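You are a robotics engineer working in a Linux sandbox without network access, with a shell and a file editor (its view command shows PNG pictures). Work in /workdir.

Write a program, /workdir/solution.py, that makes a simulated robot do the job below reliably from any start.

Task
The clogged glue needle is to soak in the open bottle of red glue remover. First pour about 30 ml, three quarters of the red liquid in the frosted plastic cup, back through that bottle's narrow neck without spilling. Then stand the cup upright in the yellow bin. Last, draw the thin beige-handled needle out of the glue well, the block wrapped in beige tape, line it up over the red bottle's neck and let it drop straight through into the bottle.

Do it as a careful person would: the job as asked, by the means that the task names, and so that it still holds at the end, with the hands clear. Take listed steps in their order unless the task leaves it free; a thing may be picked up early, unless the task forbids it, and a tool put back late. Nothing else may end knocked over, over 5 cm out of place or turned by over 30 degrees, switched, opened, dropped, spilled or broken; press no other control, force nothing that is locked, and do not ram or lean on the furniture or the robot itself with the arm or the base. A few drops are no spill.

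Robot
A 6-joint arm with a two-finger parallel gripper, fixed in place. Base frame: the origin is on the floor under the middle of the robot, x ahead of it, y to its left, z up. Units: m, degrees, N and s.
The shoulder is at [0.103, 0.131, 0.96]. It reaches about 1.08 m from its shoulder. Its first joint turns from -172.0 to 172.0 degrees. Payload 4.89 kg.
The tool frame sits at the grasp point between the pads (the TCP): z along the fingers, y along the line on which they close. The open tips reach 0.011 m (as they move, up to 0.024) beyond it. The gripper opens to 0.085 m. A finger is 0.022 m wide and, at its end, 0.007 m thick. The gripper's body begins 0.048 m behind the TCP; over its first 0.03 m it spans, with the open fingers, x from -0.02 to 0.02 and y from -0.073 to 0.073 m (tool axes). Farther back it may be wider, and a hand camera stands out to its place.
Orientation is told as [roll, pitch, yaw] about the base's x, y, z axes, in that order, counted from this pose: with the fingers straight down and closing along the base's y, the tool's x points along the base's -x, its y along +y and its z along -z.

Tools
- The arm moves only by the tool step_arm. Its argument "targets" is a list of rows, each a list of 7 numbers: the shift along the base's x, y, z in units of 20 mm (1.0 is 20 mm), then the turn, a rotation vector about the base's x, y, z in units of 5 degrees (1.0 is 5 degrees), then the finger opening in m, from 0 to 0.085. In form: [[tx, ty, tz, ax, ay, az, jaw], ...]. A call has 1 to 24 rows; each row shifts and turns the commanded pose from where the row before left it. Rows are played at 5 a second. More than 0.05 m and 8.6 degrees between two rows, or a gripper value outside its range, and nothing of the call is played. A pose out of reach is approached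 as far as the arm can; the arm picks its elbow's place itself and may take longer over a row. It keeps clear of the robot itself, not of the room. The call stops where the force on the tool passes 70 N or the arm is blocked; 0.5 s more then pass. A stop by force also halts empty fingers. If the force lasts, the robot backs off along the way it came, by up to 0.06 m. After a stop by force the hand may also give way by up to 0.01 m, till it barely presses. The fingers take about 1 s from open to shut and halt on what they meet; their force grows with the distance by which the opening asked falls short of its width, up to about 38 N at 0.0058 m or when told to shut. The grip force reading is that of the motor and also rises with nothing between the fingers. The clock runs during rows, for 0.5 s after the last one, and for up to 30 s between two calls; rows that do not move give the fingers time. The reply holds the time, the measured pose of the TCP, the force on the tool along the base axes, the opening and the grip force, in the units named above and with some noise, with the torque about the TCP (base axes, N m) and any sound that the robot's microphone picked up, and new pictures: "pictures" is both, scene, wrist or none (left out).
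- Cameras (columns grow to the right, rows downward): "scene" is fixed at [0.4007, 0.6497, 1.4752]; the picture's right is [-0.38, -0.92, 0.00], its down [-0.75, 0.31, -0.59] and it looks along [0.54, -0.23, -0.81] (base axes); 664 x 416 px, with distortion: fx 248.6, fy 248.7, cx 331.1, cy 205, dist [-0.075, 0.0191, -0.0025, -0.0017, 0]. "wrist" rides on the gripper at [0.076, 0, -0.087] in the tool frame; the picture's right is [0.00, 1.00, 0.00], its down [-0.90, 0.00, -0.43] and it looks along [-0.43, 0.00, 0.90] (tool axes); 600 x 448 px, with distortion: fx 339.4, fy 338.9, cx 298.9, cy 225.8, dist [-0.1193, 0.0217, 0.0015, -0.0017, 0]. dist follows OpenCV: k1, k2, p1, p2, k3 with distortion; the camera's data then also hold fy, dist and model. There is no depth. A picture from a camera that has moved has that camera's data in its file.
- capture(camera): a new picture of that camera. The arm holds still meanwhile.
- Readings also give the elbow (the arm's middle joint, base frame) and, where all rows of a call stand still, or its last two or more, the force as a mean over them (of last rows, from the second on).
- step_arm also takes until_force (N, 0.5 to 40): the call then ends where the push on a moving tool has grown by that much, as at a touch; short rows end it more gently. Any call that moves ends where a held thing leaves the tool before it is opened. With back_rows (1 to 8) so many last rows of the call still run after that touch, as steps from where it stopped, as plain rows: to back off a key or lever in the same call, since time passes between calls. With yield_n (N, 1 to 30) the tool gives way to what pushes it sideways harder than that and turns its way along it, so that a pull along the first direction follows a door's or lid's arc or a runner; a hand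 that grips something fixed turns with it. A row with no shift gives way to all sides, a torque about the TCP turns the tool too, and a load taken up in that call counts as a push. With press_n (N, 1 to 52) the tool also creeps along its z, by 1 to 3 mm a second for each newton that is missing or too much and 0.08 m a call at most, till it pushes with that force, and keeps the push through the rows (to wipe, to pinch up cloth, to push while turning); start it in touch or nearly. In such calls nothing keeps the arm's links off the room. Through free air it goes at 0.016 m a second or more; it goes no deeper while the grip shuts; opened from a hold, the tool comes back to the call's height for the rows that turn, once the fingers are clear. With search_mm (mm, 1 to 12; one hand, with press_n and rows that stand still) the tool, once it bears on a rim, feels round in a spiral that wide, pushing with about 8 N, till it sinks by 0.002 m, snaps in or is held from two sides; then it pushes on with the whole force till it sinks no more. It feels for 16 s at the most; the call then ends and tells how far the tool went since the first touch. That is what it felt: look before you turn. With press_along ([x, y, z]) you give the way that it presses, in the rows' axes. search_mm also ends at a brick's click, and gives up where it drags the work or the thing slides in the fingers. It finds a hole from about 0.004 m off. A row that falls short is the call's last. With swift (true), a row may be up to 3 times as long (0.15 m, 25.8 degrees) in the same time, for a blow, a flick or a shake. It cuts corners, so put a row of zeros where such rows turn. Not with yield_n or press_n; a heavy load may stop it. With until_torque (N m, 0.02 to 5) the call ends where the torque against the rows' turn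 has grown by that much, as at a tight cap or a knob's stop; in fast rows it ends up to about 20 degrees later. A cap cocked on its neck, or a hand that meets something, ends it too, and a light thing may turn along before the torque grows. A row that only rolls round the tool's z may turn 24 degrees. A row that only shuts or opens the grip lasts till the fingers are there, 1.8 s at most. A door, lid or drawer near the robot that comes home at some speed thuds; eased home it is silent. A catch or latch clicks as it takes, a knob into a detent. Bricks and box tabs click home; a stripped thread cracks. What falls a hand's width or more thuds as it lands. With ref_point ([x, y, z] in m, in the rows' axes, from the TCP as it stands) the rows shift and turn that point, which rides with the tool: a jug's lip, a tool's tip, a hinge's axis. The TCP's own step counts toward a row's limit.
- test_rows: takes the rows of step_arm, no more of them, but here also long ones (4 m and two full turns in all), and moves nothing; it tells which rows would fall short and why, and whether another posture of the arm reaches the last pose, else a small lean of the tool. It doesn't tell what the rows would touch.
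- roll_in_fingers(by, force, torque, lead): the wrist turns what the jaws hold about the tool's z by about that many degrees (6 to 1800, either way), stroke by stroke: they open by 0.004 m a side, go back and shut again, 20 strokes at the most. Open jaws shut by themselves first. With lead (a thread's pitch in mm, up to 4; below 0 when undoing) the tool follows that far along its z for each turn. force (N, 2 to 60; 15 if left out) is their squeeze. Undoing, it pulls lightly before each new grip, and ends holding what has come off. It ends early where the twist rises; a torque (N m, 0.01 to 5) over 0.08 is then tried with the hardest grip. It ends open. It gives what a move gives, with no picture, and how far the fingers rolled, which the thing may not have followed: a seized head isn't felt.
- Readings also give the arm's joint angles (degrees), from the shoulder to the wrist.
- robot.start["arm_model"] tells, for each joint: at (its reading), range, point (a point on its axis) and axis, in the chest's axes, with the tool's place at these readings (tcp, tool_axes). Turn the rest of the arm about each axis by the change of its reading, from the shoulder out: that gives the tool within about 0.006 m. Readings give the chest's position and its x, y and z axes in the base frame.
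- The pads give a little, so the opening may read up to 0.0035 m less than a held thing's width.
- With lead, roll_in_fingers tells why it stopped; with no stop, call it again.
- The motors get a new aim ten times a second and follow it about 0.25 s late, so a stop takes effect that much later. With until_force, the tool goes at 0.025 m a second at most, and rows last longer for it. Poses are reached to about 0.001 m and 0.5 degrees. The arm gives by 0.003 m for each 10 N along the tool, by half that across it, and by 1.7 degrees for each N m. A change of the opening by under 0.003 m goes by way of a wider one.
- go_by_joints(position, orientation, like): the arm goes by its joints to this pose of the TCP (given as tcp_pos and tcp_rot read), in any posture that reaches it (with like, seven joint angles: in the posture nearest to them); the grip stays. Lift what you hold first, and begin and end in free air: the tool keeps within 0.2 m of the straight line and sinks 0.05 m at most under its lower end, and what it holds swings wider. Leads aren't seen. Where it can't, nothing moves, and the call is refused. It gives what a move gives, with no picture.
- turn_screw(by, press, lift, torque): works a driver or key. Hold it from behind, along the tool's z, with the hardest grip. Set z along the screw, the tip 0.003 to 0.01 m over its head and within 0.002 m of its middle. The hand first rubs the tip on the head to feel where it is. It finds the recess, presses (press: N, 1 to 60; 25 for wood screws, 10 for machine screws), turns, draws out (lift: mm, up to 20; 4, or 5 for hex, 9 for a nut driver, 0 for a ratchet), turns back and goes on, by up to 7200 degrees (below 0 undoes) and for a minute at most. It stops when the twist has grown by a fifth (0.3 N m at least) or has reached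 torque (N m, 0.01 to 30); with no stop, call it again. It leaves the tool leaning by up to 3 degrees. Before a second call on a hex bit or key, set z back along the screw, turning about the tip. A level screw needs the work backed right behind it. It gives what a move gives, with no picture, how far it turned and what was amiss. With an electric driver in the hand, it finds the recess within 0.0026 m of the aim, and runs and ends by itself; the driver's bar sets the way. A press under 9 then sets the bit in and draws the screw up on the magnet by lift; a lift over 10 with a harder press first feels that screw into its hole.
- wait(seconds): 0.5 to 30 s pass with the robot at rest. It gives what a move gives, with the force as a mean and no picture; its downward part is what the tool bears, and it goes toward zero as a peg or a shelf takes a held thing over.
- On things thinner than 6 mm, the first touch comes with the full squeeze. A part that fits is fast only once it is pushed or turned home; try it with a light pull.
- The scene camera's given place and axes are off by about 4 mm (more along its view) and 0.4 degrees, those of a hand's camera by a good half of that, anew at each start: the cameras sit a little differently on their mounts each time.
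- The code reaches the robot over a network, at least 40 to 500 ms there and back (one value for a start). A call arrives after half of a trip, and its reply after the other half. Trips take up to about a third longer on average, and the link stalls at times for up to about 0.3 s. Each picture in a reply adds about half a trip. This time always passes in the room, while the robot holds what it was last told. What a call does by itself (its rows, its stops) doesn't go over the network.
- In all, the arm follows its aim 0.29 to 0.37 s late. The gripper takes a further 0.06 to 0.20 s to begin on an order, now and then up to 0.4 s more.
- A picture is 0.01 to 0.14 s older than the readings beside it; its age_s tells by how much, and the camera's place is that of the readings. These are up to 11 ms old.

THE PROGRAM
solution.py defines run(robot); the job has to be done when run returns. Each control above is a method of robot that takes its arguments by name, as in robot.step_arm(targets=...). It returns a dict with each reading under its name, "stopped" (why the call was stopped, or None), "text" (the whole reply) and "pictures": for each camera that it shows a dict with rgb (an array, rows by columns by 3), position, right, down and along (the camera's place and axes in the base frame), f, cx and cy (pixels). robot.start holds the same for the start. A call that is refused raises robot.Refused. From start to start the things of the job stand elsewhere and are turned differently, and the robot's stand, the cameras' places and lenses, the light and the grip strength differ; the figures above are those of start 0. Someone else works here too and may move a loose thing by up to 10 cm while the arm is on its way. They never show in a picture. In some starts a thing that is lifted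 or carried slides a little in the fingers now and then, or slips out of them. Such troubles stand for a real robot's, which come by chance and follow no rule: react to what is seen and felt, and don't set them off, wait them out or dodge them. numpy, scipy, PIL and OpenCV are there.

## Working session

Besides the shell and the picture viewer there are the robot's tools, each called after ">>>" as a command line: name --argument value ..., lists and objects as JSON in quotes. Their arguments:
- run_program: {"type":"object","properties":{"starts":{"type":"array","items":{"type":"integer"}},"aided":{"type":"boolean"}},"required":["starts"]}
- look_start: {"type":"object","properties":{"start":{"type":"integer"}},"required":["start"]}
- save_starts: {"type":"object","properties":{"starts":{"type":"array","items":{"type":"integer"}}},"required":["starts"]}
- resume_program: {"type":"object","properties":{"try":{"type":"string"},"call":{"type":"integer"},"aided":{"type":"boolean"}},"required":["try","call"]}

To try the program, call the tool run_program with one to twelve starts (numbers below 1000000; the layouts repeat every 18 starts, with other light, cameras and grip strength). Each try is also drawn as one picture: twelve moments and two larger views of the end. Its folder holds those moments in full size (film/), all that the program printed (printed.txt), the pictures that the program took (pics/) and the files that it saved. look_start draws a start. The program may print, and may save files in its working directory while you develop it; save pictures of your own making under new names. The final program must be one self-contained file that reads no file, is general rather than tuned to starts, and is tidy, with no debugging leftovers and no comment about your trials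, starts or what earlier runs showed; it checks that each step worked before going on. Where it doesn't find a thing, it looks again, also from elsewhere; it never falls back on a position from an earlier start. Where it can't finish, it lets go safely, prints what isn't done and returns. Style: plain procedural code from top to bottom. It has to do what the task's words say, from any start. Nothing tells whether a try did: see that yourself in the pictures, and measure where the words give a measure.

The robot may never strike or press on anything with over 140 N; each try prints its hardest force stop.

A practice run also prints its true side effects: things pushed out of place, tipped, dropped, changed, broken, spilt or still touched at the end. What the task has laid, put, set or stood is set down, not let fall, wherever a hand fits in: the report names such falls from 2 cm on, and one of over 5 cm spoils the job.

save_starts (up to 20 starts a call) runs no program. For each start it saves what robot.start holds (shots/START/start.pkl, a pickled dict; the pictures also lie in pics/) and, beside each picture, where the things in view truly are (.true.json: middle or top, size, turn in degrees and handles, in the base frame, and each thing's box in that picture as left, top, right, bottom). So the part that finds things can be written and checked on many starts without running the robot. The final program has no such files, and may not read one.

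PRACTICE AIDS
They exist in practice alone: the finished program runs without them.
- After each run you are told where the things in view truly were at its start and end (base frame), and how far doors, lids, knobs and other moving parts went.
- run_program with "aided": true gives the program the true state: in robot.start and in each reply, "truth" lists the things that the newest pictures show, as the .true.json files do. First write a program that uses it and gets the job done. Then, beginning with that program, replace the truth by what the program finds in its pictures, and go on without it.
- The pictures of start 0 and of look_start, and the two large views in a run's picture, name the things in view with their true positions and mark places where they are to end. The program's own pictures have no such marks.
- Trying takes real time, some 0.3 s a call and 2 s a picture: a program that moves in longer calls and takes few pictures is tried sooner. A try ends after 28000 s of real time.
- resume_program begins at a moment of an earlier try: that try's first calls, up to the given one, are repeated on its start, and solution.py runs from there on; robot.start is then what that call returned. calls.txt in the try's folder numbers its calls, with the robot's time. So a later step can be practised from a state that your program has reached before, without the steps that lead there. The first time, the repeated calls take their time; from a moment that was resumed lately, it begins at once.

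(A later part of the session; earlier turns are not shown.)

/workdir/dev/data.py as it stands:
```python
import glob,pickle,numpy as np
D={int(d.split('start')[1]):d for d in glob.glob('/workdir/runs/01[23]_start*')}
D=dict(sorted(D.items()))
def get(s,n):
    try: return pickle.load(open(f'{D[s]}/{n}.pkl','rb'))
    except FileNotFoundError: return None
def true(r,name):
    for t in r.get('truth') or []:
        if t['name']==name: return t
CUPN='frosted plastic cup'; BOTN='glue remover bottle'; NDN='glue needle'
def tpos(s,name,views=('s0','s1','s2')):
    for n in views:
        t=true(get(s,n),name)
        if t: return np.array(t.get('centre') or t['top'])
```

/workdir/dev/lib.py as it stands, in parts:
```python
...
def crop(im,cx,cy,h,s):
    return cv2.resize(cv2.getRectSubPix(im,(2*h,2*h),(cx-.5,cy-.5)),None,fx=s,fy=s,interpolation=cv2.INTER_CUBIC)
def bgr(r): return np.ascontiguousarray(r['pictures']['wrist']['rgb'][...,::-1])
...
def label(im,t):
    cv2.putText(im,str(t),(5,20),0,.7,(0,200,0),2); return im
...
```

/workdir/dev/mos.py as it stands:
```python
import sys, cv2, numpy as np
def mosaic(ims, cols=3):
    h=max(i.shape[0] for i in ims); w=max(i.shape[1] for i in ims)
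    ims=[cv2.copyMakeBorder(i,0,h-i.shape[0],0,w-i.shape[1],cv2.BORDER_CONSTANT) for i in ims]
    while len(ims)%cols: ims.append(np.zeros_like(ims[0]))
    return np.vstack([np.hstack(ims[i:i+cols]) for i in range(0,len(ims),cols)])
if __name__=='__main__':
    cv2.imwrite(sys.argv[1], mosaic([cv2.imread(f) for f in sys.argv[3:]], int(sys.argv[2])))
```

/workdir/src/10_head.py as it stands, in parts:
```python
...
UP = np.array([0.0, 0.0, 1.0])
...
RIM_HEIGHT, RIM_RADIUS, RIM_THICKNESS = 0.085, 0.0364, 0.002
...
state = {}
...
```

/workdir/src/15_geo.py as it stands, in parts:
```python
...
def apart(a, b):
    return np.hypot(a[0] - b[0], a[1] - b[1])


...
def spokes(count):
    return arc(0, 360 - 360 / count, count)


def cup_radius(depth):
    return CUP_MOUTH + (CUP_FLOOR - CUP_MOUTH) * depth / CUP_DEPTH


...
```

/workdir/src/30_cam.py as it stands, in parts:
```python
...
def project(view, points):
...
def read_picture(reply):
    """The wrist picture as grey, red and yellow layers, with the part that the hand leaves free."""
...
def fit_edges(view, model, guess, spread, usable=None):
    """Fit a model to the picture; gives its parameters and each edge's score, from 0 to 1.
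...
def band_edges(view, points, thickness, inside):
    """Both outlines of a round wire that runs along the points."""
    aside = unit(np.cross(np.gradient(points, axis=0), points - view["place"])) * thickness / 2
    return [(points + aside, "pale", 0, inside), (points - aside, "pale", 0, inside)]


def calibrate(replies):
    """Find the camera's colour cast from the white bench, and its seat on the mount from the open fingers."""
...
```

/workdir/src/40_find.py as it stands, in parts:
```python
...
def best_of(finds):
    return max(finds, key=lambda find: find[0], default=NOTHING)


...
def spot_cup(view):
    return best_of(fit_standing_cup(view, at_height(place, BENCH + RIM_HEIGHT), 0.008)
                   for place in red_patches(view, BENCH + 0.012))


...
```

>>> run_program --starts '[48,49,50,51,52,53,54,55,56,57,58,59]'

```text
start 48: the program ran to its end; ended at 229 s after 78 calls; force stops 0; side effects: none; picture: runs/031_start48/film.png
truly, at the start (base frame, m): frosted plastic cup middle [0.286, 0.633, 0.793], turned -28.0 degrees; glue remover bottle middle [0.377, 0.573, 0.816], turned 50.0 degrees; glue needle middle [0.512, 0.52, 0.788], turned -44.0 degrees; tank hull middle [0.366, 0.462, 0.762], turned -58.0 degrees; tweezer arm middle [0.446, 0.364, 0.757], turned to -0.0 degrees (shut 0.0, open 6.0); steel tweezers middle [0.453, 0.367, 0.757], turned 123.0 degrees; black dipping cap middle [0.46, 0.493, 0.754], turned -45.0 degrees
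truly, at the end (base frame, m): frosted plastic cup middle [0.768, 0.143, 0.797], turned -158.0 degrees; glue remover bottle middle [0.377, 0.573, 0.816], turned 50.0 degrees; tank hull middle [0.366, 0.462, 0.762], turned -58.0 degrees; armour plate middle [0.394, 0.547, 0.751], turned 5.0 degrees; black dipping cap middle [0.46, 0.493, 0.754], turned -45.0 degrees; taped glue well middle [0.514, 0.514, 0.769], turned -45.0 degrees; tweezer arm middle [0.446, 0.364, 0.757], turned to -0.0 degrees (shut 0.0, open 6.0); hook dish middle [0.512, 0.424, 0.757], turned -45.0 degrees; steel tweezers middle [0.453, 0.367, 0.757], turned 123.0 degrees; tank hull middle [0.244, 0.734, 0.759], turned 35.0 degrees; spare wheel middle [0.587, 0.542, 0.751], turned -45.0 degrees; glue bottle middle [0.619, 0.617, 0.811], turned 115.0 degrees; hatch cover middle [0.588, 0.486, 0.751], turned 15.0 degrees; hatch cover middle [0.6, 0.507, 0.752], turned -45.0 degrees; hatch cover middle [0.605, 0.52, 0.752], turned -5.0 degrees; stowage box middle [0.61, 0.488, 0.753], turned -45.0 degrees
truly, parts that move: tweezer arm turns from 0 (shut) to 6 (open) degrees: -0 at the start, -0 to -0 on the way, -0 at the end
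About 30 ml have gone into the bottle.
The cup stands in the bin and the needle is in the bottle.

start 49: the program ran to its end; ended at 276 s after 81 calls; force stops 0; side effects: none; picture: runs/031_start49/film.png
truly, at the start (base frame, m): frosted plastic cup middle [0.441, 0.764, 0.793], turned -175.0 degrees; glue remover bottle middle [0.392, 0.853, 0.816], turned 129.0 degrees; glue needle middle [0.547, 0.556, 0.788], turned -44.0 degrees
truly, at the end (base frame, m): frosted plastic cup middle [0.855, 0.271, 0.797], turned -93.0 degrees; glue remover bottle middle [0.392, 0.853, 0.816], turned 129.0 degrees; tank hull middle [0.279, 0.769, 0.759], turned 35.0 degrees; lid middle [0.601, 0.884, 0.758], turned -45.0 degrees; lid middle [0.654, 0.652, 0.868], turned 115.0 degrees; glue bottle middle [0.654, 0.652, 0.811], turned 115.0 degrees; taped glue well middle [0.55, 0.547, 0.769], turned -46.0 degrees; tank hull middle [0.402, 0.498, 0.762], turned -58.0 degrees; black dipping cap middle [0.495, 0.528, 0.754], turned -45.0 degrees
truly, parts that move: tweezer arm turns from 0 (shut) to 6 (open) degrees: -0 at the start, -0 to -0 on the way, -0 at the end; dial turns from 0 (shut) to 355 (open) degrees: 0 at the start, 0 to 0 on the way, 0 at the end
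About 30 ml have gone into the bottle.
The cup stands in the bin and the needle is in the bottle.

start 50: the program ran to its end; ended at 237 s after 78 calls; force stops 0; side effects: none; picture: runs/031_start50/film.png
truly, at the start (base frame, m): frosted plastic cup middle [0.337, 0.663, 0.793], turned 91.0 degrees; glue remover bottle middle [0.407, 0.849, 0.816], turned -49.0 degrees; reject bin top [0.836, 0.232, 0.754], turned -133.0 degrees; glue needle middle [0.512, 0.52, 0.788], turned -44.0 degrees
truly, at the end (base frame, m): frosted plastic cup middle [0.835, 0.233, 0.797], turned 87.0 degrees; glue remover bottle middle [0.407, 0.849, 0.816], turned -49.0 degrees; reject bin top [0.836, 0.232, 0.754], turned -133.0 degrees; tank hull middle [0.244, 0.734, 0.759], turned 35.0 degrees; lid middle [0.566, 0.849, 0.758], turned -45.0 degrees; glue bottle middle [0.619, 0.617, 0.811], turned 115.0 degrees; taped glue well middle [0.514, 0.514, 0.769], turned -45.0 degrees; black dipping cap middle [0.46, 0.493, 0.754], turned -45.0 degrees; tank hull middle [0.366, 0.462, 0.762], turned -58.0 degrees; wheel dish middle [0.627, 0.515, 0.757], turned -45.0 degrees
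truly, parts that move: dial turns from 0 (shut) to 355 (open) degrees: 0 at the start, 0 to 0 on the way, 0 at the end; counting scale tare button slides from 0 (shut) to 2 (open) mm: -0 at the start, -0 to -0 on the way, -0 at the end
About 28 ml have gone into the bottle.
The cup stands in the bin and the needle is in the bottle.

start 51: the program ran to its end; ended at 270 s after 78 calls; force stops 0; side effects: none; picture: runs/031_start51/film.png
truly, at the start (base frame, m): frosted plastic cup middle [0.412, 0.703, 0.793], turned -29.0 degrees; glue remover bottle middle [0.297, 0.605, 0.816], turned 151.0 degrees; reject bin top [0.835, 0.234, 0.754], turned 34.0 degrees; glue needle middle [0.477, 0.485, 0.788], turned -44.0 degrees
truly, at the end (base frame, m): frosted plastic cup middle [0.827, 0.231, 0.797], turned -45.0 degrees; glue remover bottle middle [0.297, 0.605, 0.816], turned 151.0 degrees; reject bin top [0.835, 0.234, 0.754], turned 34.0 degrees; armour plate middle [0.359, 0.512, 0.751], turned 5.0 degrees; tank hull middle [0.331, 0.427, 0.762], turned -58.0 degrees; tank hull middle [0.209, 0.699, 0.759], turned 35.0 degrees; black dipping cap middle [0.425, 0.458, 0.754], turned -45.0 degrees; taped glue well middle [0.48, 0.479, 0.769], turned -44.0 degrees; lid middle [0.584, 0.581, 0.868], turned 115.0 degrees; tow hook middle [0.459, 0.388, 0.754], turned 11.0 degrees; tow hook middle [0.455, 0.375, 0.754], turned 18.0 degrees; tow hook middle [0.463, 0.378, 0.754], turned -84.0 degrees; tow hook middle [0.457, 0.371, 0.754], turned -67.0 degrees; hook dish middle [0.477, 0.388, 0.757], turned -45.0 degrees; tow hook middle [0.461, 0.374, 0.752], turned 33.0 degrees; tweezer arm middle [0.411, 0.329, 0.757],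 turned to -0.0 degrees (shut 0.0, open 6.0)
truly, parts that move: tweezer arm turns from 0 (shut) to 6 (open) degrees: -0 at the start, -0 to -0 on the way, -0 at the end; counting scale tare button slides from 0 (shut) to 2 (open) mm: -0 at the start, -0 to -0 on the way, -0 at the end
About 28 ml have gone into the bottle.
The cup stands in the bin and the needle is in the bottle.

start 52: the program ran to its end; ended at 252 s after 85 calls; force stops 0; side effects: none; picture: runs/031_start52/film.png
truly, at the start (base frame, m): frosted plastic cup middle [0.472, 0.678, 0.793], turned 176.0 degrees; glue remover bottle middle [0.573, 0.823, 0.816], turned -78.0 degrees; reject bin top [0.93, 0.301, 0.754], turned -124.0 degrees; glue needle middle [0.547, 0.556, 0.788], turned -44.0 degrees; tank hull middle [0.402, 0.498, 0.762], turned -58.0 degrees
truly, at the end (base frame, m): frosted plastic cup middle [0.929, 0.301, 0.797], turned -7.0 degrees; glue remover bottle middle [0.573, 0.823, 0.816], turned -78.0 degrees; reject bin top [0.93, 0.301, 0.754], turned -124.0 degrees; lid middle [0.654, 0.652, 0.868], turned 115.0 degrees; glue bottle middle [0.654, 0.652, 0.811], turned 115.0 degrees; taped glue well middle [0.55, 0.55, 0.769], turned -44.0 degrees; spare wheel middle [0.656, 0.578, 0.753], turned -45.0 degrees; domed cream lid middle [0.725, 0.596, 0.779], turned -45.0 degrees; hand cream pot middle [0.725, 0.596, 0.759], turned -45.0 degrees; black dipping cap middle [0.495, 0.528, 0.754], turned -45.0 degrees; tank hull middle [0.279, 0.769, 0.759], turned 35.0 degrees; armour plate middle [0.675, 0.561, 0.752], turned -5.0 degrees; wheel dish middle [0.662, 0.55, 0.757], turned -45.0 degrees; hair tie middle [0.726, 0.593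, 0.752]; bag of spare wheels middle [0.77, 0.655, 0.754]; rolled tape stub middle [0.693, 0.558, 0.754], turned -42.0 degrees
truly, parts that move: counting scale tare button slides from 0 (shut) to 2 (open) mm: -0 at the start, -0 to -0 on the way, -0 at the end
About 31 ml have gone into the bottle.
The cup stands in the bin and the needle is in the bottle.

start 53: the program ran to its end; ended at 252 s after 83 calls; force stops 0; side effects: none; picture: runs/031_start53/film.png
truly, at the start (base frame, m): frosted plastic cup middle [0.523, 0.69, 0.793], turned 37.0 degrees; glue remover bottle middle [0.507, 0.892, 0.816], turned -150.0 degrees; glue needle middle [0.547, 0.556, 0.788], turned -44.0 degrees
truly, at the end (base frame, m): frosted plastic cup middle [0.919, 0.276, 0.797], turned 76.0 degrees; glue remover bottle middle [0.506, 0.892, 0.816], turned -150.0 degrees; lid middle [0.601, 0.884, 0.758], turned -45.0 degrees; lid middle [0.654, 0.652, 0.868], turned 115.0 degrees; tank hull middle [0.279, 0.769, 0.759], turned 35.0 degrees; glue bottle middle [0.654, 0.652, 0.811], turned 115.0 degrees; taped glue well middle [0.549, 0.55, 0.769], turned -45.0 degrees; black dipping cap middle [0.495, 0.529, 0.754], turned -45.0 degrees; domed cream lid middle [0.725, 0.596, 0.779], turned -45.0 degrees; tank hull middle [0.401, 0.498, 0.762], turned -58.0 degrees; wheel dish middle [0.662, 0.55, 0.757], turned -45.0 degrees; hand cream pot middle [0.725, 0.596, 0.759], turned -45.0 degrees; bag of spare wheels middle [0.77, 0.655, 0.754]; hook dish middle [0.547, 0.459, 0.757], turned -45.0 degrees
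truly, parts that move: tweezer arm turns from 0 (shut) to 6 (open) degrees: -0 at the start, -0 to -0 on the way, -0 at the end; counting scale tare button slides from 0 (shut) to 2 (open) mm: -0 at the start, -0 to -0 on the way, -0 at the end
About 27 ml have gone into the bottle.
The cup stands in the bin and the needle is in the bottle.

start 54: the program ran to its end; ended at 238 s after 80 calls; force stops 0; side effects: none; picture: runs/031_start54/film.png
truly, at the start (base frame, m): frosted plastic cup middle [0.497, 0.601, 0.793], turned -27.0 degrees; glue remover bottle middle [0.568, 0.781, 0.816], turned -6.0 degrees; glue needle middle [0.582, 0.521, 0.788], turned -44.0 degrees; tank hull middle [0.437, 0.463, 0.762], turned -58.0 degrees; tweezer arm middle [0.516, 0.364, 0.757], turned to -0.0 degrees (shut 0.0, open 6.0); steel tweezers middle [0.523, 0.368, 0.757], turned 123.0 degrees
truly, at the end (base frame, m): frosted plastic cup middle [0.828, 0.198, 0.797], turned -105.0 degrees; glue remover bottle middle [0.568, 0.781, 0.816], turned -6.0 degrees; lid middle [0.689, 0.617, 0.868], turned 115.0 degrees; lid middle [0.636, 0.849, 0.758], turned -45.0 degrees; glue bottle middle [0.689, 0.617, 0.811], turned 115.0 degrees; tank hull middle [0.314, 0.734, 0.759], turned 35.0 degrees; spare wheel middle [0.658, 0.542, 0.751], turned -45.0 degrees; spare wheel middle [0.691, 0.543, 0.753], turned -45.0 degrees; hatch cover middle [0.675, 0.52, 0.752], turned -5.0 degrees; hatch cover middle [0.688, 0.52, 0.755], turned 25.0 degrees; domed cream lid middle [0.76, 0.561, 0.779], turned -45.0 degrees; spare wheel middle [0.689, 0.521, 0.753], turned -45.0 degrees; wheel dish middle [0.697, 0.515, 0.757], turned -45.0 degrees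; armour plate middle [0.71, 0.526, 0.752], turned -5.0 degrees; hand cream pot middle [0.76, 0.561, 0.759], turned -45.0 degrees; hair tie middle [0.761, 0.558, 0.752]
truly, parts that move: tweezer arm turns from 0 (shut) to 6 (open) degrees: -0 at the start, -0 to -0 on the way, -0 at the end
About 30 ml have gone into the bottle.
The cup stands in the bin and the needle is in the bottle.

start 55: the program ran to its end; ended at 246 s after 82 calls; force stops 0; side effects: none; picture: runs/031_start55/film.png
truly, at the start (base frame, m): frosted plastic cup middle [0.543, 0.652, 0.793], turned 138.0 degrees; glue remover bottle middle [0.742, 0.697, 0.816], turned -67.0 degrees; glue needle middle [0.583, 0.52, 0.788], turned -44.0 degrees
truly, at the end (base frame, m): frosted plastic cup middle [0.855, 0.18, 0.797], turned -4.0 degrees; glue remover bottle middle [0.742, 0.697, 0.816], turned -67.0 degrees; lid middle [0.69, 0.617, 0.868], turned 115.0 degrees; glue bottle middle [0.69, 0.617, 0.811], turned 115.0 degrees; domed cream lid middle [0.76, 0.56, 0.779], turned -45.0 degrees; hand cream pot middle [0.76, 0.56, 0.759], turned -45.0 degrees; bag of spare wheels middle [0.806, 0.619, 0.754]; spare wheel middle [0.692, 0.543, 0.753], turned -45.0 degrees; hair tie middle [0.761, 0.558, 0.752]; armour plate middle [0.711, 0.526, 0.752], turned -5.0 degrees; rolled tape stub middle [0.728, 0.523, 0.754], turned -42.0 degrees; wheel dish middle [0.697, 0.515, 0.757], turned -45.0 degrees; hatch cover middle [0.716, 0.516, 0.752], turned -45.0 degrees; armour plate middle [0.724, 0.515, 0.752], turned -25.0 degrees; stowage box middle [0.725, 0.505, 0.753], turned 80.0 degrees; hatch cover middle [0.726, 0.497, 0.752], turned -45.0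 degrees
truly, parts that move: tweezer arm turns from 0 (shut) to 6 (open) degrees: -0 at the start, -0 to -0 on the way, -0 at the end
About 27 ml have gone into the bottle.
The cup stands in the bin and the needle is in the bottle.

start 56: the program ran to its end; ended at 260 s after 83 calls; force stops 0; side effects: none; picture: runs/031_start56/film.png
truly, at the start (base frame, m): frosted plastic cup middle [0.42, 0.758, 0.793], turned -1.0 degrees; glue remover bottle middle [0.327, 0.582, 0.816], turned -80.0 degrees; glue needle middle [0.512, 0.52, 0.788], turned -44.0 degrees
truly, at the end (base frame, m): frosted plastic cup middle [0.774, 0.159, 0.797], turned 170.0 degrees; glue remover bottle middle [0.327, 0.582, 0.816], turned -80.0 degrees; tank hull middle [0.366, 0.462, 0.762], turned -58.0 degrees; armour plate middle [0.394, 0.547, 0.751], turned 5.0 degrees; black dipping cap middle [0.46, 0.493, 0.754], turned -45.0 degrees; taped glue well middle [0.515, 0.514, 0.769], turned -45.0 degrees; tank hull middle [0.244, 0.734, 0.759], turned 35.0 degrees; tweezer arm middle [0.446, 0.364, 0.757], turned to -0.0 degrees (shut 0.0, open 6.0); steel tweezers middle [0.453, 0.367, 0.757], turned 123.0 degrees; hook dish middle [0.512, 0.424, 0.757], turned -45.0 degrees; lid middle [0.619, 0.617, 0.868], turned 115.0 degrees; spare wheel middle [0.587, 0.542, 0.751], turned -45.0 degrees; glue bottle middle [0.619, 0.617, 0.811], turned 115.0 degrees; hatch cover middle [0.588, 0.486, 0.751], turned 15.0 degrees; hatch cover middle [0.6, 0.507, 0.752], turned -45.0 degrees; hatch cover middle [0.605, 0.52, 0.752], turned -5.0 degrees
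truly, parts that move: tweezer arm turns from 0 (shut) to 6 (open) degrees: -0 at the start, -0 to -0 on the way, -0 at the end
About 29 ml have gone into the bottle.
The cup stands in the bin and the needle is in the bottle.

start 57: the program ran to its end; ended at 257 s after 80 calls; force stops 0; side effects: none; picture: runs/031_start57/film.png
truly, at the start (base frame, m): frosted plastic cup middle [0.366, 0.604, 0.793], turned 112.0 degrees; glue remover bottle middle [0.344, 0.834, 0.816], turned -163.0 degrees; glue needle middle [0.512, 0.52, 0.788], turned -44.0 degrees; tank hull middle [0.366, 0.462, 0.762], turned -58.0 degrees; tweezer arm middle [0.446, 0.364, 0.757], turned to -0.0 degrees (shut 0.0, open 6.0); steel tweezers middle [0.453, 0.367, 0.757], turned 123.0 degrees; black dipping cap middle [0.46, 0.493, 0.754], turned -45.0 degrees; hook dish middle [0.512, 0.424, 0.757], turned -45.0 degrees
truly, at the end (base frame, m): frosted plastic cup middle [0.905, 0.216, 0.797], turned -167.0 degrees; glue remover bottle middle [0.344, 0.834, 0.816], turned -163.0 degrees; tank hull middle [0.244, 0.734, 0.759], turned 35.0 degrees; lid middle [0.566, 0.849, 0.758], turned -45.0 degrees; glue bottle middle [0.619, 0.617, 0.811], turned 115.0 degrees; tank hull middle [0.366, 0.462, 0.762], turned -58.0 degrees; black dipping cap middle [0.46, 0.493, 0.754], turned -45.0 degrees
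truly, parts that move: tweezer arm turns from 0 (shut) to 6 (open) degrees: -0 at the start, -0 to -0 on the way, -0 at the end; dial turns from 0 (shut) to 355 (open) degrees: 0 at the start, 0 to 0 on the way, 0 at the end; counting scale tare button slides from 0 (shut) to 2 (open) mm: -0 at the start, -0 to -0 on the way, -0 at the end
About 30 ml have gone into the bottle.
The cup stands in the bin and the needle is in the bottle.

start 58: the program ran to its end; ended at 253 s after 82 calls; force stops 0; side effects: none; picture: runs/031_start58/film.png
truly, at the start (base frame, m): frosted plastic cup middle [0.394, 0.763, 0.793], turned 0.0 degrees; glue remover bottle middle [0.57, 0.74, 0.816], turned -131.0 degrees; reject bin top [0.844, 0.258, 0.754], turned -23.0 degrees; glue needle middle [0.512, 0.52, 0.788], turned -44.0 degrees
truly, at the end (base frame, m): frosted plastic cup middle [0.843, 0.256, 0.797], turned -166.0 degrees; glue remover bottle middle [0.57, 0.74, 0.816], turned -131.0 degrees; reject bin top [0.844, 0.258, 0.754], turned -23.0 degrees; lid middle [0.619, 0.617, 0.868], turned 115.0 degrees; glue bottle middle [0.619, 0.617, 0.811], turned 115.0 degrees; lid middle [0.566, 0.849, 0.758], turned -45.0 degrees; spare wheel middle [0.587, 0.542, 0.751], turned -45.0 degrees; taped glue well middle [0.516, 0.514, 0.769], turned -44.0 degrees; domed cream lid middle [0.689, 0.56, 0.779], turned -45.0 degrees; spare wheel middle [0.621, 0.543, 0.753], turned -45.0 degrees; hatch cover middle [0.605, 0.52, 0.752], turned -5.0 degrees; hand cream pot middle [0.689, 0.56, 0.759], turned -45.0 degrees; hatch cover middle [0.618, 0.52, 0.755], turned 25.0 degrees; spare wheel middle [0.619, 0.52, 0.753], turned -45.0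 degrees; armour plate middle [0.64, 0.526, 0.752], turned -5.0 degrees; wheel dish middle [0.627, 0.515, 0.757], turned -45.0 degrees
truly, parts that move: counting scale tare button slides from 0 (shut) to 2 (open) mm: -0 at the start, -0 to -0 on the way, -0 at the end; tweezer arm turns from 0 (shut) to 6 (open) degrees: -0 at the start, -0 to -0 on the way, -0 at the end
About 29 ml have gone into the bottle.
The cup stands in the bin and the needle is in the bottle.

start 59: the program ran to its end; ended at 231 s after 79 calls; force stops 0; side effects: none; picture: runs/031_start59/film.png
truly, at the start (base frame, m): frosted plastic cup middle [0.293, 0.813, 0.793], turned 26.0 degrees; glue remover bottle middle [0.25, 0.602, 0.816], turned 139.0 degrees; reject bin top [0.721, 0.225, 0.754], turned -67.0 degrees; glue needle middle [0.441, 0.52, 0.788], turned -44.0 degrees; steel tweezers middle [0.382, 0.367, 0.757], turned 123.0 degrees; tweezer arm middle [0.375, 0.364, 0.757], turned to -0.0 degrees (shut 0.0, open 6.0); hatch dish middle [0.57, 0.329, 0.757], turned -45.0 degrees; hook dish middle [0.441, 0.424, 0.757], turned -45.0 degrees; plate dish middle [0.54, 0.422, 0.757], turned -45.0 degrees
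truly, at the end (base frame, m): frosted plastic cup middle [0.722, 0.225, 0.797], turned -172.0 degrees; glue remover bottle middle [0.25, 0.602, 0.816], turned 139.0 degrees; armour plate middle [0.324, 0.547, 0.751], turned 5.0 degrees; tank hull middle [0.296, 0.462, 0.762], turned -58.0 degrees; black dipping cap middle [0.389, 0.493, 0.754], turned -45.0 degrees; tank hull middle [0.173, 0.734, 0.759], turned 35.0 degrees; taped glue well middle [0.444, 0.514, 0.769], turned -45.0 degrees; tweezer arm middle [0.375, 0.364, 0.757], turned to -0.0 degrees (shut 0.0, open 6.0); lid middle [0.548, 0.617, 0.868], turned 115.0 degrees; hook dish middle [0.441, 0.424, 0.757], turned -45.0 degrees; steel tweezers middle [0.382, 0.367, 0.757], turned 123.0 degrees; spare wheel middle [0.517, 0.542, 0.751], turned -45.0 degrees; glue bottle middle [0.548, 0.617, 0.811], turned 115.0 degrees; hatch cover middle [0.517, 0.486, 0.751], turned 15.0 degrees; hatch cover middle [0.529, 0.507, 0.752], turned -45.0 degrees; hatch cover middle [0.534, 0.52, 0.752], turned -5.0 degrees
truly, parts that move: tweezer arm turns from 0 (shut) to 6 (open) degrees: -0 at the start, -0 to -0 on the way, -0 at the end
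About 30 ml have gone into the bottle.
The cup stands in the bin and the needle is in the bottle.
```

View /workdir/runs/031_start53/film.png

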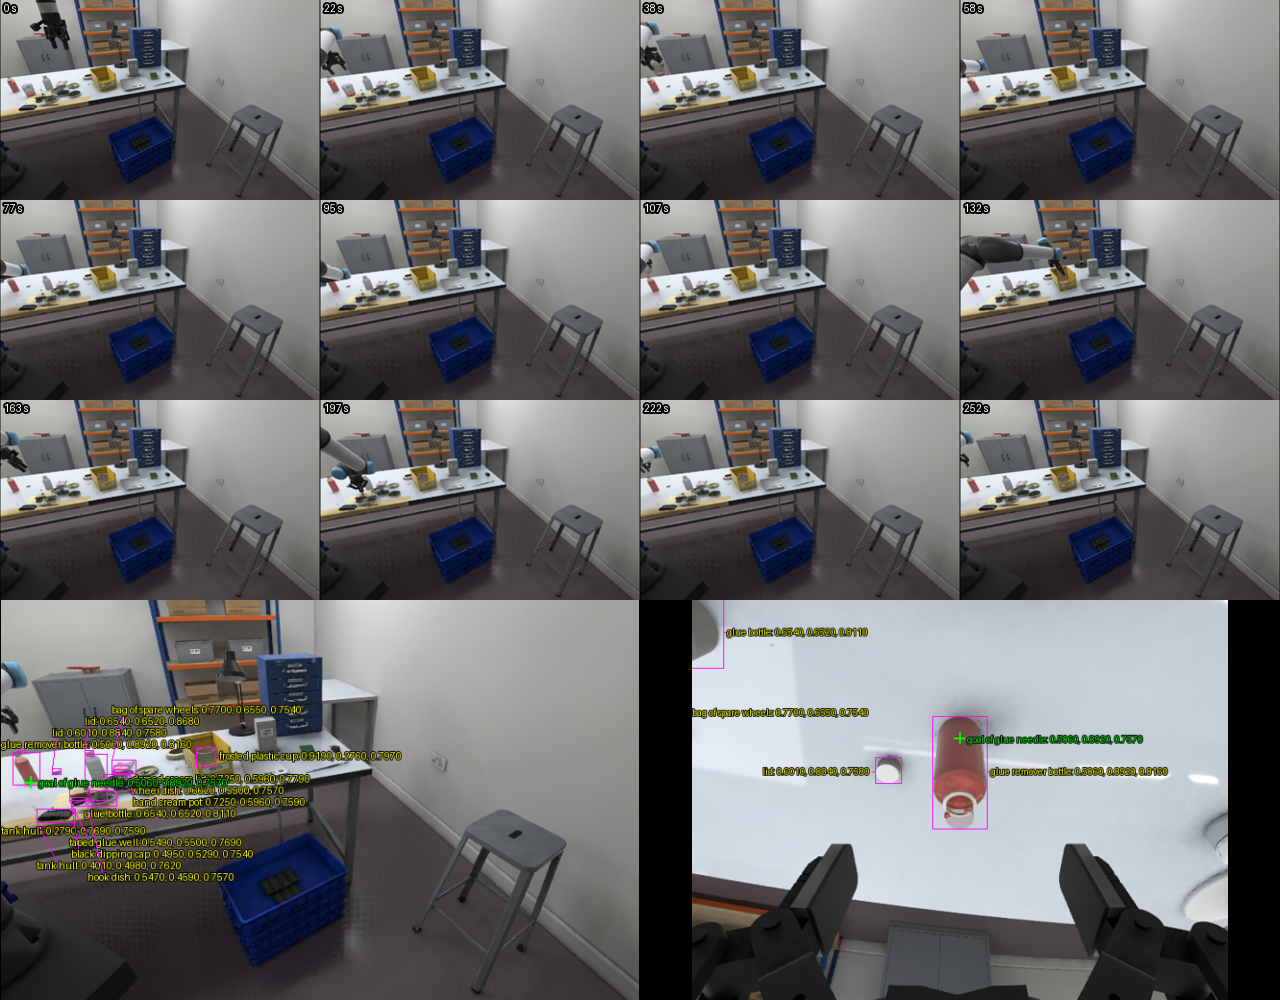

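```bash
cd /workdir && ls runs/031_start53 runs/031_start53/film && ls runs/031_start53/pics | tail -30 && tail -45 runs/031_start53/calls.txt | cut -c1-170; cat dev/t_end.py; cat dev/t_vol.py; cat dev/t_bin2.py; cat dev/lib.py
```

```text
runs/031_start53:
calls.txt
film
film.png
pics
printed.txt
solution.py

runs/031_start53/film:
00_0s.png
01_22s.png
02_38s.png
03_58s.png
04_77s.png
05_95s.png
06_107s.png
07_132s.png
08_163s.png
09_197s.png
10_222s.png
11_252s.png
058_wrist.json
058_wrist.png
060_wrist.json
060_wrist.png
066_wrist.json
066_wrist.png
070_wrist.json
070_wrist.png
072_wrist.json
072_wrist.png
077_wrist.json
077_wrist.png
081_wrist.json
081_wrist.png
085_wrist.json
085_wrist.png
091_wrist.json
091_wrist.png
094_wrist.json
094_wrist.png
095_wrist.json
095_wrist.png
096_wrist.json
096_wrist.png
103_wrist.json
103_wrist.png
108_wrist.json
108_wrist.png
112_wrist.json
112_wrist.png
39 124.6 s step_arm
40 131.6 s step_arm
41 134.0 s step_arm
42 135.6 s step_arm
43 138.1 s step_arm
44 140.4 s step_arm
45 144.1 s step_arm
46 145.2 s step_arm
47 147.2 s step_arm
48 152.9 s step_arm
49 154.3 s step_arm
50 159.0 s step_arm
51 160.8 s step_arm
52 162.8 s step_arm
53 168.5 s step_arm
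54 170.9 s step_arm
55 172.8 s step_arm
56 174.7 s step_arm
57 178.8 s step_arm
58 180.7 s step_arm
59 185.2 s step_arm
60 187.4 s step_arm
61 190.1 s step_arm
62 194.4 s step_arm
63 196.9 s step_arm
64 201.3 s step_arm
65 204.2 s step_arm
66 209.7 s step_arm
67 211.5 s step_arm
68 213.7 s step_arm
69 215.5 s step_arm
70 219.7 s step_arm
71 222.0 s step_arm
72 224.3 s step_arm
73 226.1 s step_arm
74 229.1 s step_arm
75 232.8 s step_arm
76 234.7 s step_arm
77 236.6 s step_arm
78 242.2 s step_arm
79 243.5 s step_arm
80 245.1 s step_arm
81 246.7 s step_arm
82 250.1 s step_arm
83 251.7 s step_arm
from lib import *
ims=[]
for run in map(int,sys.argv[1:]):
  for d in sorted(glob.glob(f'/workdir/runs/{run:03d}_start*')):
    s=int(d.split('start')[1]); ps=[l.split() for l in open(d+'/log.txt') if l[0]=='p']
    ns=[int(p[0][1:]) for p in ps if p[4].endswith('views_round') and not p[4].startswith('find')][:2]
    for n in ns:
        r=pic(run,s,n); v=read_picture(r); b=state['places']['bottle']
        c=project(v,at_height(b,BENCH+.04)); ims.append(label(np.ascontiguousarray(crop(bgr(r),*c,95,1)[::-1,::-1][:,25:-25]),f'{run}/{s}'))
save(ims,10)
from lib import *
def measure_cup(view, seat):
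    """The volume in the tilted cup, from where the liquid's edge crosses its floor; None if that isn't seen."""
    chords = np.arange(-0.8, 0.9, 0.005) * CUP_FLOOR
    floor = np.stack(np.meshgrid(chords, np.linspace(-0.008, 0.008, 17), [-CUP_DEPTH], indexing="ij"), -1)
    redness = sample(view["red"], project(view, seen_at(view, seat, floor))).mean((1, 2))
    rise = gaussian_filter1d(redness, 4, order=1)
    if np.ptp(redness) < 0.08:
        return None
    tilt = tilt_in(view, seat)
    cos, sin = level(tilt)[:2]
    return cup_volume(tilt, (CUP_MOUTH - chords[rise.argmax()]) * sin - CUP_DEPTH * cos)
rows=[]
for run in map(int,sys.argv[1:]):
  for d in sorted(glob.glob(f'/workdir/runs/{run:03d}_start*')):
    s=int(d.split('start')[1]); L=open(d+'/log.txt').readlines(); ps=[l.split() for l in L if l[0]=='p']
    ns=[int(p[0][1:]) for p in ps if p[4].startswith('volume_poured')]; vs=[]
    for n in ns[:2]+ns[-2:]:
        r=pic(run,s,n); v=read_picture(r); vs.append(measure_cup(v,fit_held_cup(v,state['seat'])[1]) or np.nan)
    g=[float(l.split()[1]) for l in L if l.strip().startswith('volume_poured')][-1]
    rows.append([s,np.nanmean(vs[:2]),np.nanmean(vs[2:]),g])
o=np.array(rows); print(' | '.join(f'{s:.0f}: {a:.0f}-{b:.0f} {g:.0f}' for s,a,b,g in o))
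print('cup before, after, level gauge',np.nanmedian(o[:,1:],0),'share',np.nanpercentile(1-o[:,2]/o[:,1],[0,50,100]))
from lib import *
ims=[]
run=int(sys.argv[1])
for d in sorted(glob.glob(f'/workdir/runs/{run:03d}_start*')):
    s=int(d.split('start')[1]); ps=[l.split() for l in open(d+'/log.txt') if l[0]=='p']
    n=[int(p[0][1:]) for p in ps if p[4].endswith('/bin_the_cup')][-1]
    r=pic(run,s,n); v=read_picture(r); c=project(v,at_height(state['places']['bin'],0.83))
    ims.append(label(crop(bgr(r),*c,100,1.5),s))
save(ims,4)
import glob,sys,time,pickle
sys.path.insert(0,'/workdir/dev')
for f in sorted(glob.glob('/workdir/src/*.py')): exec(compile(open(f).read(),f,'exec'))
from data import *
from mos import mosaic
np.set_printoptions(precision=4, suppress=True, linewidth=200)
state.update(mount=np.zeros(3),white=np.ones(3)*200,held=None)
def crop(im,cx,cy,h,s):
    return cv2.resize(cv2.getRectSubPix(im,(2*h,2*h),(cx-.5,cy-.5)),None,fx=s,fy=s,interpolation=cv2.INTER_CUBIC)
def bgr(r): return np.ascontiguousarray(r['pictures']['wrist']['rgb'][...,::-1])
def over(r,pix,c=None,h=75,s=4,text=''):
    cx,cy=np.round(np.vstack(pix).mean(0)) if c is None else np.round(c)
    im=crop(bgr(r),cx,cy,h,s)
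    for p,col in zip(pix,[(0,255,0),(255,0,0),(0,255,255),(255,0,255),(255,255,0)]*3):
        for u in ((p-[cx-h,cy-h]+.5)*s-.5).reshape(-1,2): cv2.circle(im,tuple(int(round(x)) for x in u),1,col,-1)
    cv2.putText(im,str(text),(5,20),0,0.6,(255,0,0),2)
    return im
def white(s):
    im=np.vstack([get(s,n)['pictures']['wrist']['rgb'][::4,::4].reshape(-1,3) for n in ('s0','s1','s2')]).astype(float)
    m=im.min(1); return np.median(im[(m>np.percentile(m,60))&(im.max(1)<250)],0)
def setup(s):
    state.update(mount=np.zeros(3),held=None); calibrate([get(s,n) for n in ('s0','s1','s2')])
def pic(run,s,n):
    r=pickle.load(open(glob.glob(f'/workdir/runs/{run:03d}_start{s}/p{n:03d}.pkl')[0],'rb')); state.update(r['state']); return r
def label(im,t):
    cv2.putText(im,str(t),(5,20),0,.7,(0,200,0),2); return im
def save(ims,cols): cv2.imwrite('/workdir/pics/m.png',mosaic(ims,cols))
def level_of(r,guess):
    v=read_picture(r); q,neck=fit_bottle(v,state['places']['bottle'],0.003)
    neck=v['place']+(neck-v['place'])*(NECK_TOP-v['place'][2])/(neck-v['place'])[2]
    away=heading_of(neck-v['place']); zs=np.arange(0.815,0.862,0.0001); out=[]
    for a,lay,sg in ((away,'red',-1),(away+180,'grey',1)):
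        prof=probe(v,lay,np.array([at_height(neck,z) for z in zs]),0.0228*arc(a-60,a+60,60))
        d=np.median(sg*gaussian_filter1d(prof,6,axis=0,order=1),1); d[np.abs(zs-guess)>0.006]=-1; out.append(zs[d.argmax()])
    return v,neck,np.array(out)
```

```bash
cd /workdir && cat runs/031_start53/pics/096_wrist.json; echo; ls runs/031_start53/pics/*.png | xargs -n1 basename | tr '\n' ' '; echo; python3 - <<'E'
import json,glob
for f in sorted(glob.glob('/workdir/runs/031_start53/pics/*wrist.json')):
    j=json.load(open(f)); print(f[-14:],[round(x,3) for x in j['position']],[round(x,2) for x in j['along']])
E
```

```text
{"position": [0.4541, 0.7995, 0.9711], "right": [-0.8662, 0.4998, -0.0007], "down": [0.2763, 0.4801, 0.8325], "along": [0.4164, 0.721, -0.5539], "f": 339.4, "cx": 298.9, "cy": 225.8, "fy": 338.9, "dist": [-0.1193, 0.0217, 0.0015, -0.0017, 0], "model": "radial", "age_s": 0.099}
000_scene.png 000_wrist.png 001_wrist.png 002_wrist.png 004_wrist.png 008_wrist.png 010_wrist.png 015_wrist.png 018_wrist.png 021_wrist.png 023_wrist.png 024_wrist.png 025_wrist.png 027_wrist.png 028_wrist.png 030_wrist.png 031_wrist.png 033_wrist.png 034_wrist.png 036_wrist.png 037_wrist.png 039_wrist.png 040_wrist.png 042_wrist.png 043_wrist.png 045_wrist.png 046_wrist.png 048_wrist.png 055_wrist.png 056_wrist.png 058_wrist.png 060_wrist.png 066_wrist.png 070_wrist.png 072_wrist.png 077_wrist.png 081_wrist.png 085_wrist.png 091_wrist.png 094_wrist.png 095_wrist.png 096_wrist.png 103_wrist.png 108_wrist.png 112_wrist.png 
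000_wrist.json [0.445, 0.104, 1.253] [0.43, 0.0, -0.9]
001_wrist.json [0.715, 0.175, 1.262] [0.37, 0.1, -0.92]
002_wrist.json [0.538, 0.479, 1.261] [0.27, 0.27, -0.92]
004_wrist.json [0.291, 0.636, 1.26] [0.13, 0.36, -0.92]
008_wrist.json [0.53, 0.645, 1.064] [-0.02, 0.09, -1.0]
010_wrist.json [0.535, 0.652, 0.983] [-0.02, 0.09, -1.0]
015_wrist.json [0.538, 0.652, 0.939] [-0.03, 0.09, -1.0]
018_wrist.json [0.438, 0.778, 1.058] [0.4, 0.65, -0.65]
021_wrist.json [0.467, 0.825, 0.945] [0.45, 0.77, -0.45]
023_wrist.json [0.466, 0.822, 0.932] [0.46, 0.78, -0.42]
024_wrist.json [0.466, 0.821, 0.926] [0.47, 0.8, -0.37]
025_wrist.json [0.465, 0.818, 0.917] [0.48, 0.83, -0.29]
027_wrist.json [0.464, 0.818, 0.915] [0.48, 0.83, -0.27]
028_wrist.json [0.464, 0.817, 0.912] [0.49, 0.84, -0.24]
030_wrist.json [0.464, 0.817, 0.91] [0.49, 0.84, -0.23]
031_wrist.json [0.464, 0.816, 0.908] [0.49, 0.85, -0.21]
033_wrist.json [0.463, 0.816, 0.906] [0.49, 0.85, -0.19]
034_wrist.json [0.462, 0.815, 0.904] [0.49, 0.85, -0.17]
036_wrist.json [0.463, 0.815, 0.902] [0.49, 0.86, -0.14]
037_wrist.json [0.463, 0.815, 0.9] [0.5, 0.86, -0.12]
039_wrist.json [0.462, 0.815, 0.898] [0.5, 0.86, -0.09]
040_wrist.json [0.462, 0.815, 0.896] [0.5, 0.86, -0.08]
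042_wrist.json [0.462, 0.814, 0.894] [0.5, 0.87, -0.06]
043_wrist.json [0.462, 0.814, 0.894] [0.5, 0.87, -0.06]
045_wrist.json [0.463, 0.817, 0.911] [0.48, 0.84, -0.24]
046_wrist.json [0.466, 0.823, 0.929] [0.46, 0.79, -0.4]
048_wrist.json [0.466, 0.82, 0.926] [0.47, 0.81, -0.36]
055_wrist.json [0.954, 0.254, 1.099] [-0.08, 0.05, -1.0]
056_wrist.json [0.957, 0.256, 1.099] [-0.08, 0.05, -1.0]
058_wrist.json [0.956, 0.256, 0.969] [-0.08, 0.05, -1.0]
060_wrist.json [0.957, 0.257, 0.941] [-0.08, 0.05, -1.0]
066_wrist.json [0.957, 0.256, 1.097] [-0.08, 0.05, -1.0]
070_wrist.json [0.5, 0.501, 1.081] [0.29, 0.32, -0.9]
072_wrist.json [0.422, 0.629, 0.975] [0.69, -0.42, -0.59]
077_wrist.json [0.616, 0.424, 0.975] [-0.38, 0.71, -0.59]
081_wrist.json [0.442, 0.453, 0.974] [0.58, 0.56, -0.59]
085_wrist.json [0.522, 0.479, 0.908] [0.23, 0.63, -0.74]
091_wrist.json [0.436, 0.777, 1.054] [0.4, 0.66, -0.63]
094_wrist.json [0.452, 0.798, 1.013] [0.42, 0.73, -0.54]
095_wrist.json [0.453, 0.799, 1.003] [0.42, 0.73, -0.54]
096_wrist.json [0.454, 0.799, 0.971] [0.42, 0.72, -0.55]
103_wrist.json [0.234, 0.896, 0.953] [0.91, -0.02, -0.41]
108_wrist.json [0.614, 0.695, 1.005] [-0.38, 0.71, -0.59]
112_wrist.json [0.42, 0.751, 1.046] [0.35, 0.57, -0.75]
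```

```bash
cd /workdir/dev && cat > t_plain.py <<'E'
from lib import *
import json
def load(f):
    j=json.load(open(f)); j['rgb']=cv2.imread(f[:-4]+'png')[...,::-1]
    return {'pictures':{'wrist':j},'gripper_width':0.085}
def pool(view,rim):
    ring=spokes(48)
    def model(p):
        m,q=np.array(p[:3]),np.array([p[0],p[1],p[2]-p[3]])
        return band_edges(view,m+RIM_RADIUS*ring,RIM_THICKNESS,m)+[(q+cup_radius(p[3])*ring,'red',-1,q)]
    return fit_edges(view,model,[*rim,.074],[.002,.002,.001,.005])[0]
run=int(sys.argv[1]); ims=[]
for d in sorted(glob.glob(f'/workdir/runs/{run:03d}_start*')):
    s=int(d.split('start')[1]); R=[load(f) for f in sorted(glob.glob(d+'/pics/*wrist.json'))]
    state.update(mount=np.zeros(3),held=None); calibrate(R[1:4])
    V=[read_picture(r) for r in R]
    neck=best_of(map(spot_bottle,V[-3:]))[1]
    near=[i for i,v in enumerate(V) if apart(v['place'],neck)<0.13 and v['place'][2]<0.99 and v['axes'][2,2]>-0.7 and i<len(V)-12]
    first,last=near[1],near[-1]
    ib=[i for i in range(last+1,len(V)) if V[i]['place'][1]<0.42 and V[i]['place'][0]>0.62 and V[i]['axes'][2,2]<-.85][-1]
    sc,cup=spot_cup(V[ib])
    def full(i): return cv2.resize(np.ascontiguousarray(bgr(R[i])[::-1,::-1][24:424,100:500]),(210,210),interpolation=cv2.INTER_AREA)
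    def at(i,p,h): return np.ascontiguousarray(crop(bgr(R[i]),*project(V[i],p),h,105/h)[::-1,::-1])
    ims+= [label(full(first),s),full(last),at(ib,cup-UP*.03,105),at(-4,neck+UP*.02,70),at(-2,neck-UP*.06,70),at(-1,neck-UP*.07,105)]
cv2.imwrite('/workdir/pics/m.png',mosaic(ims[:36],6)); cv2.imwrite('/workdir/pics/m2.png',mosaic(ims[36:],6))
E
python3 t_plain.py 31
```

```text
(no output)
```

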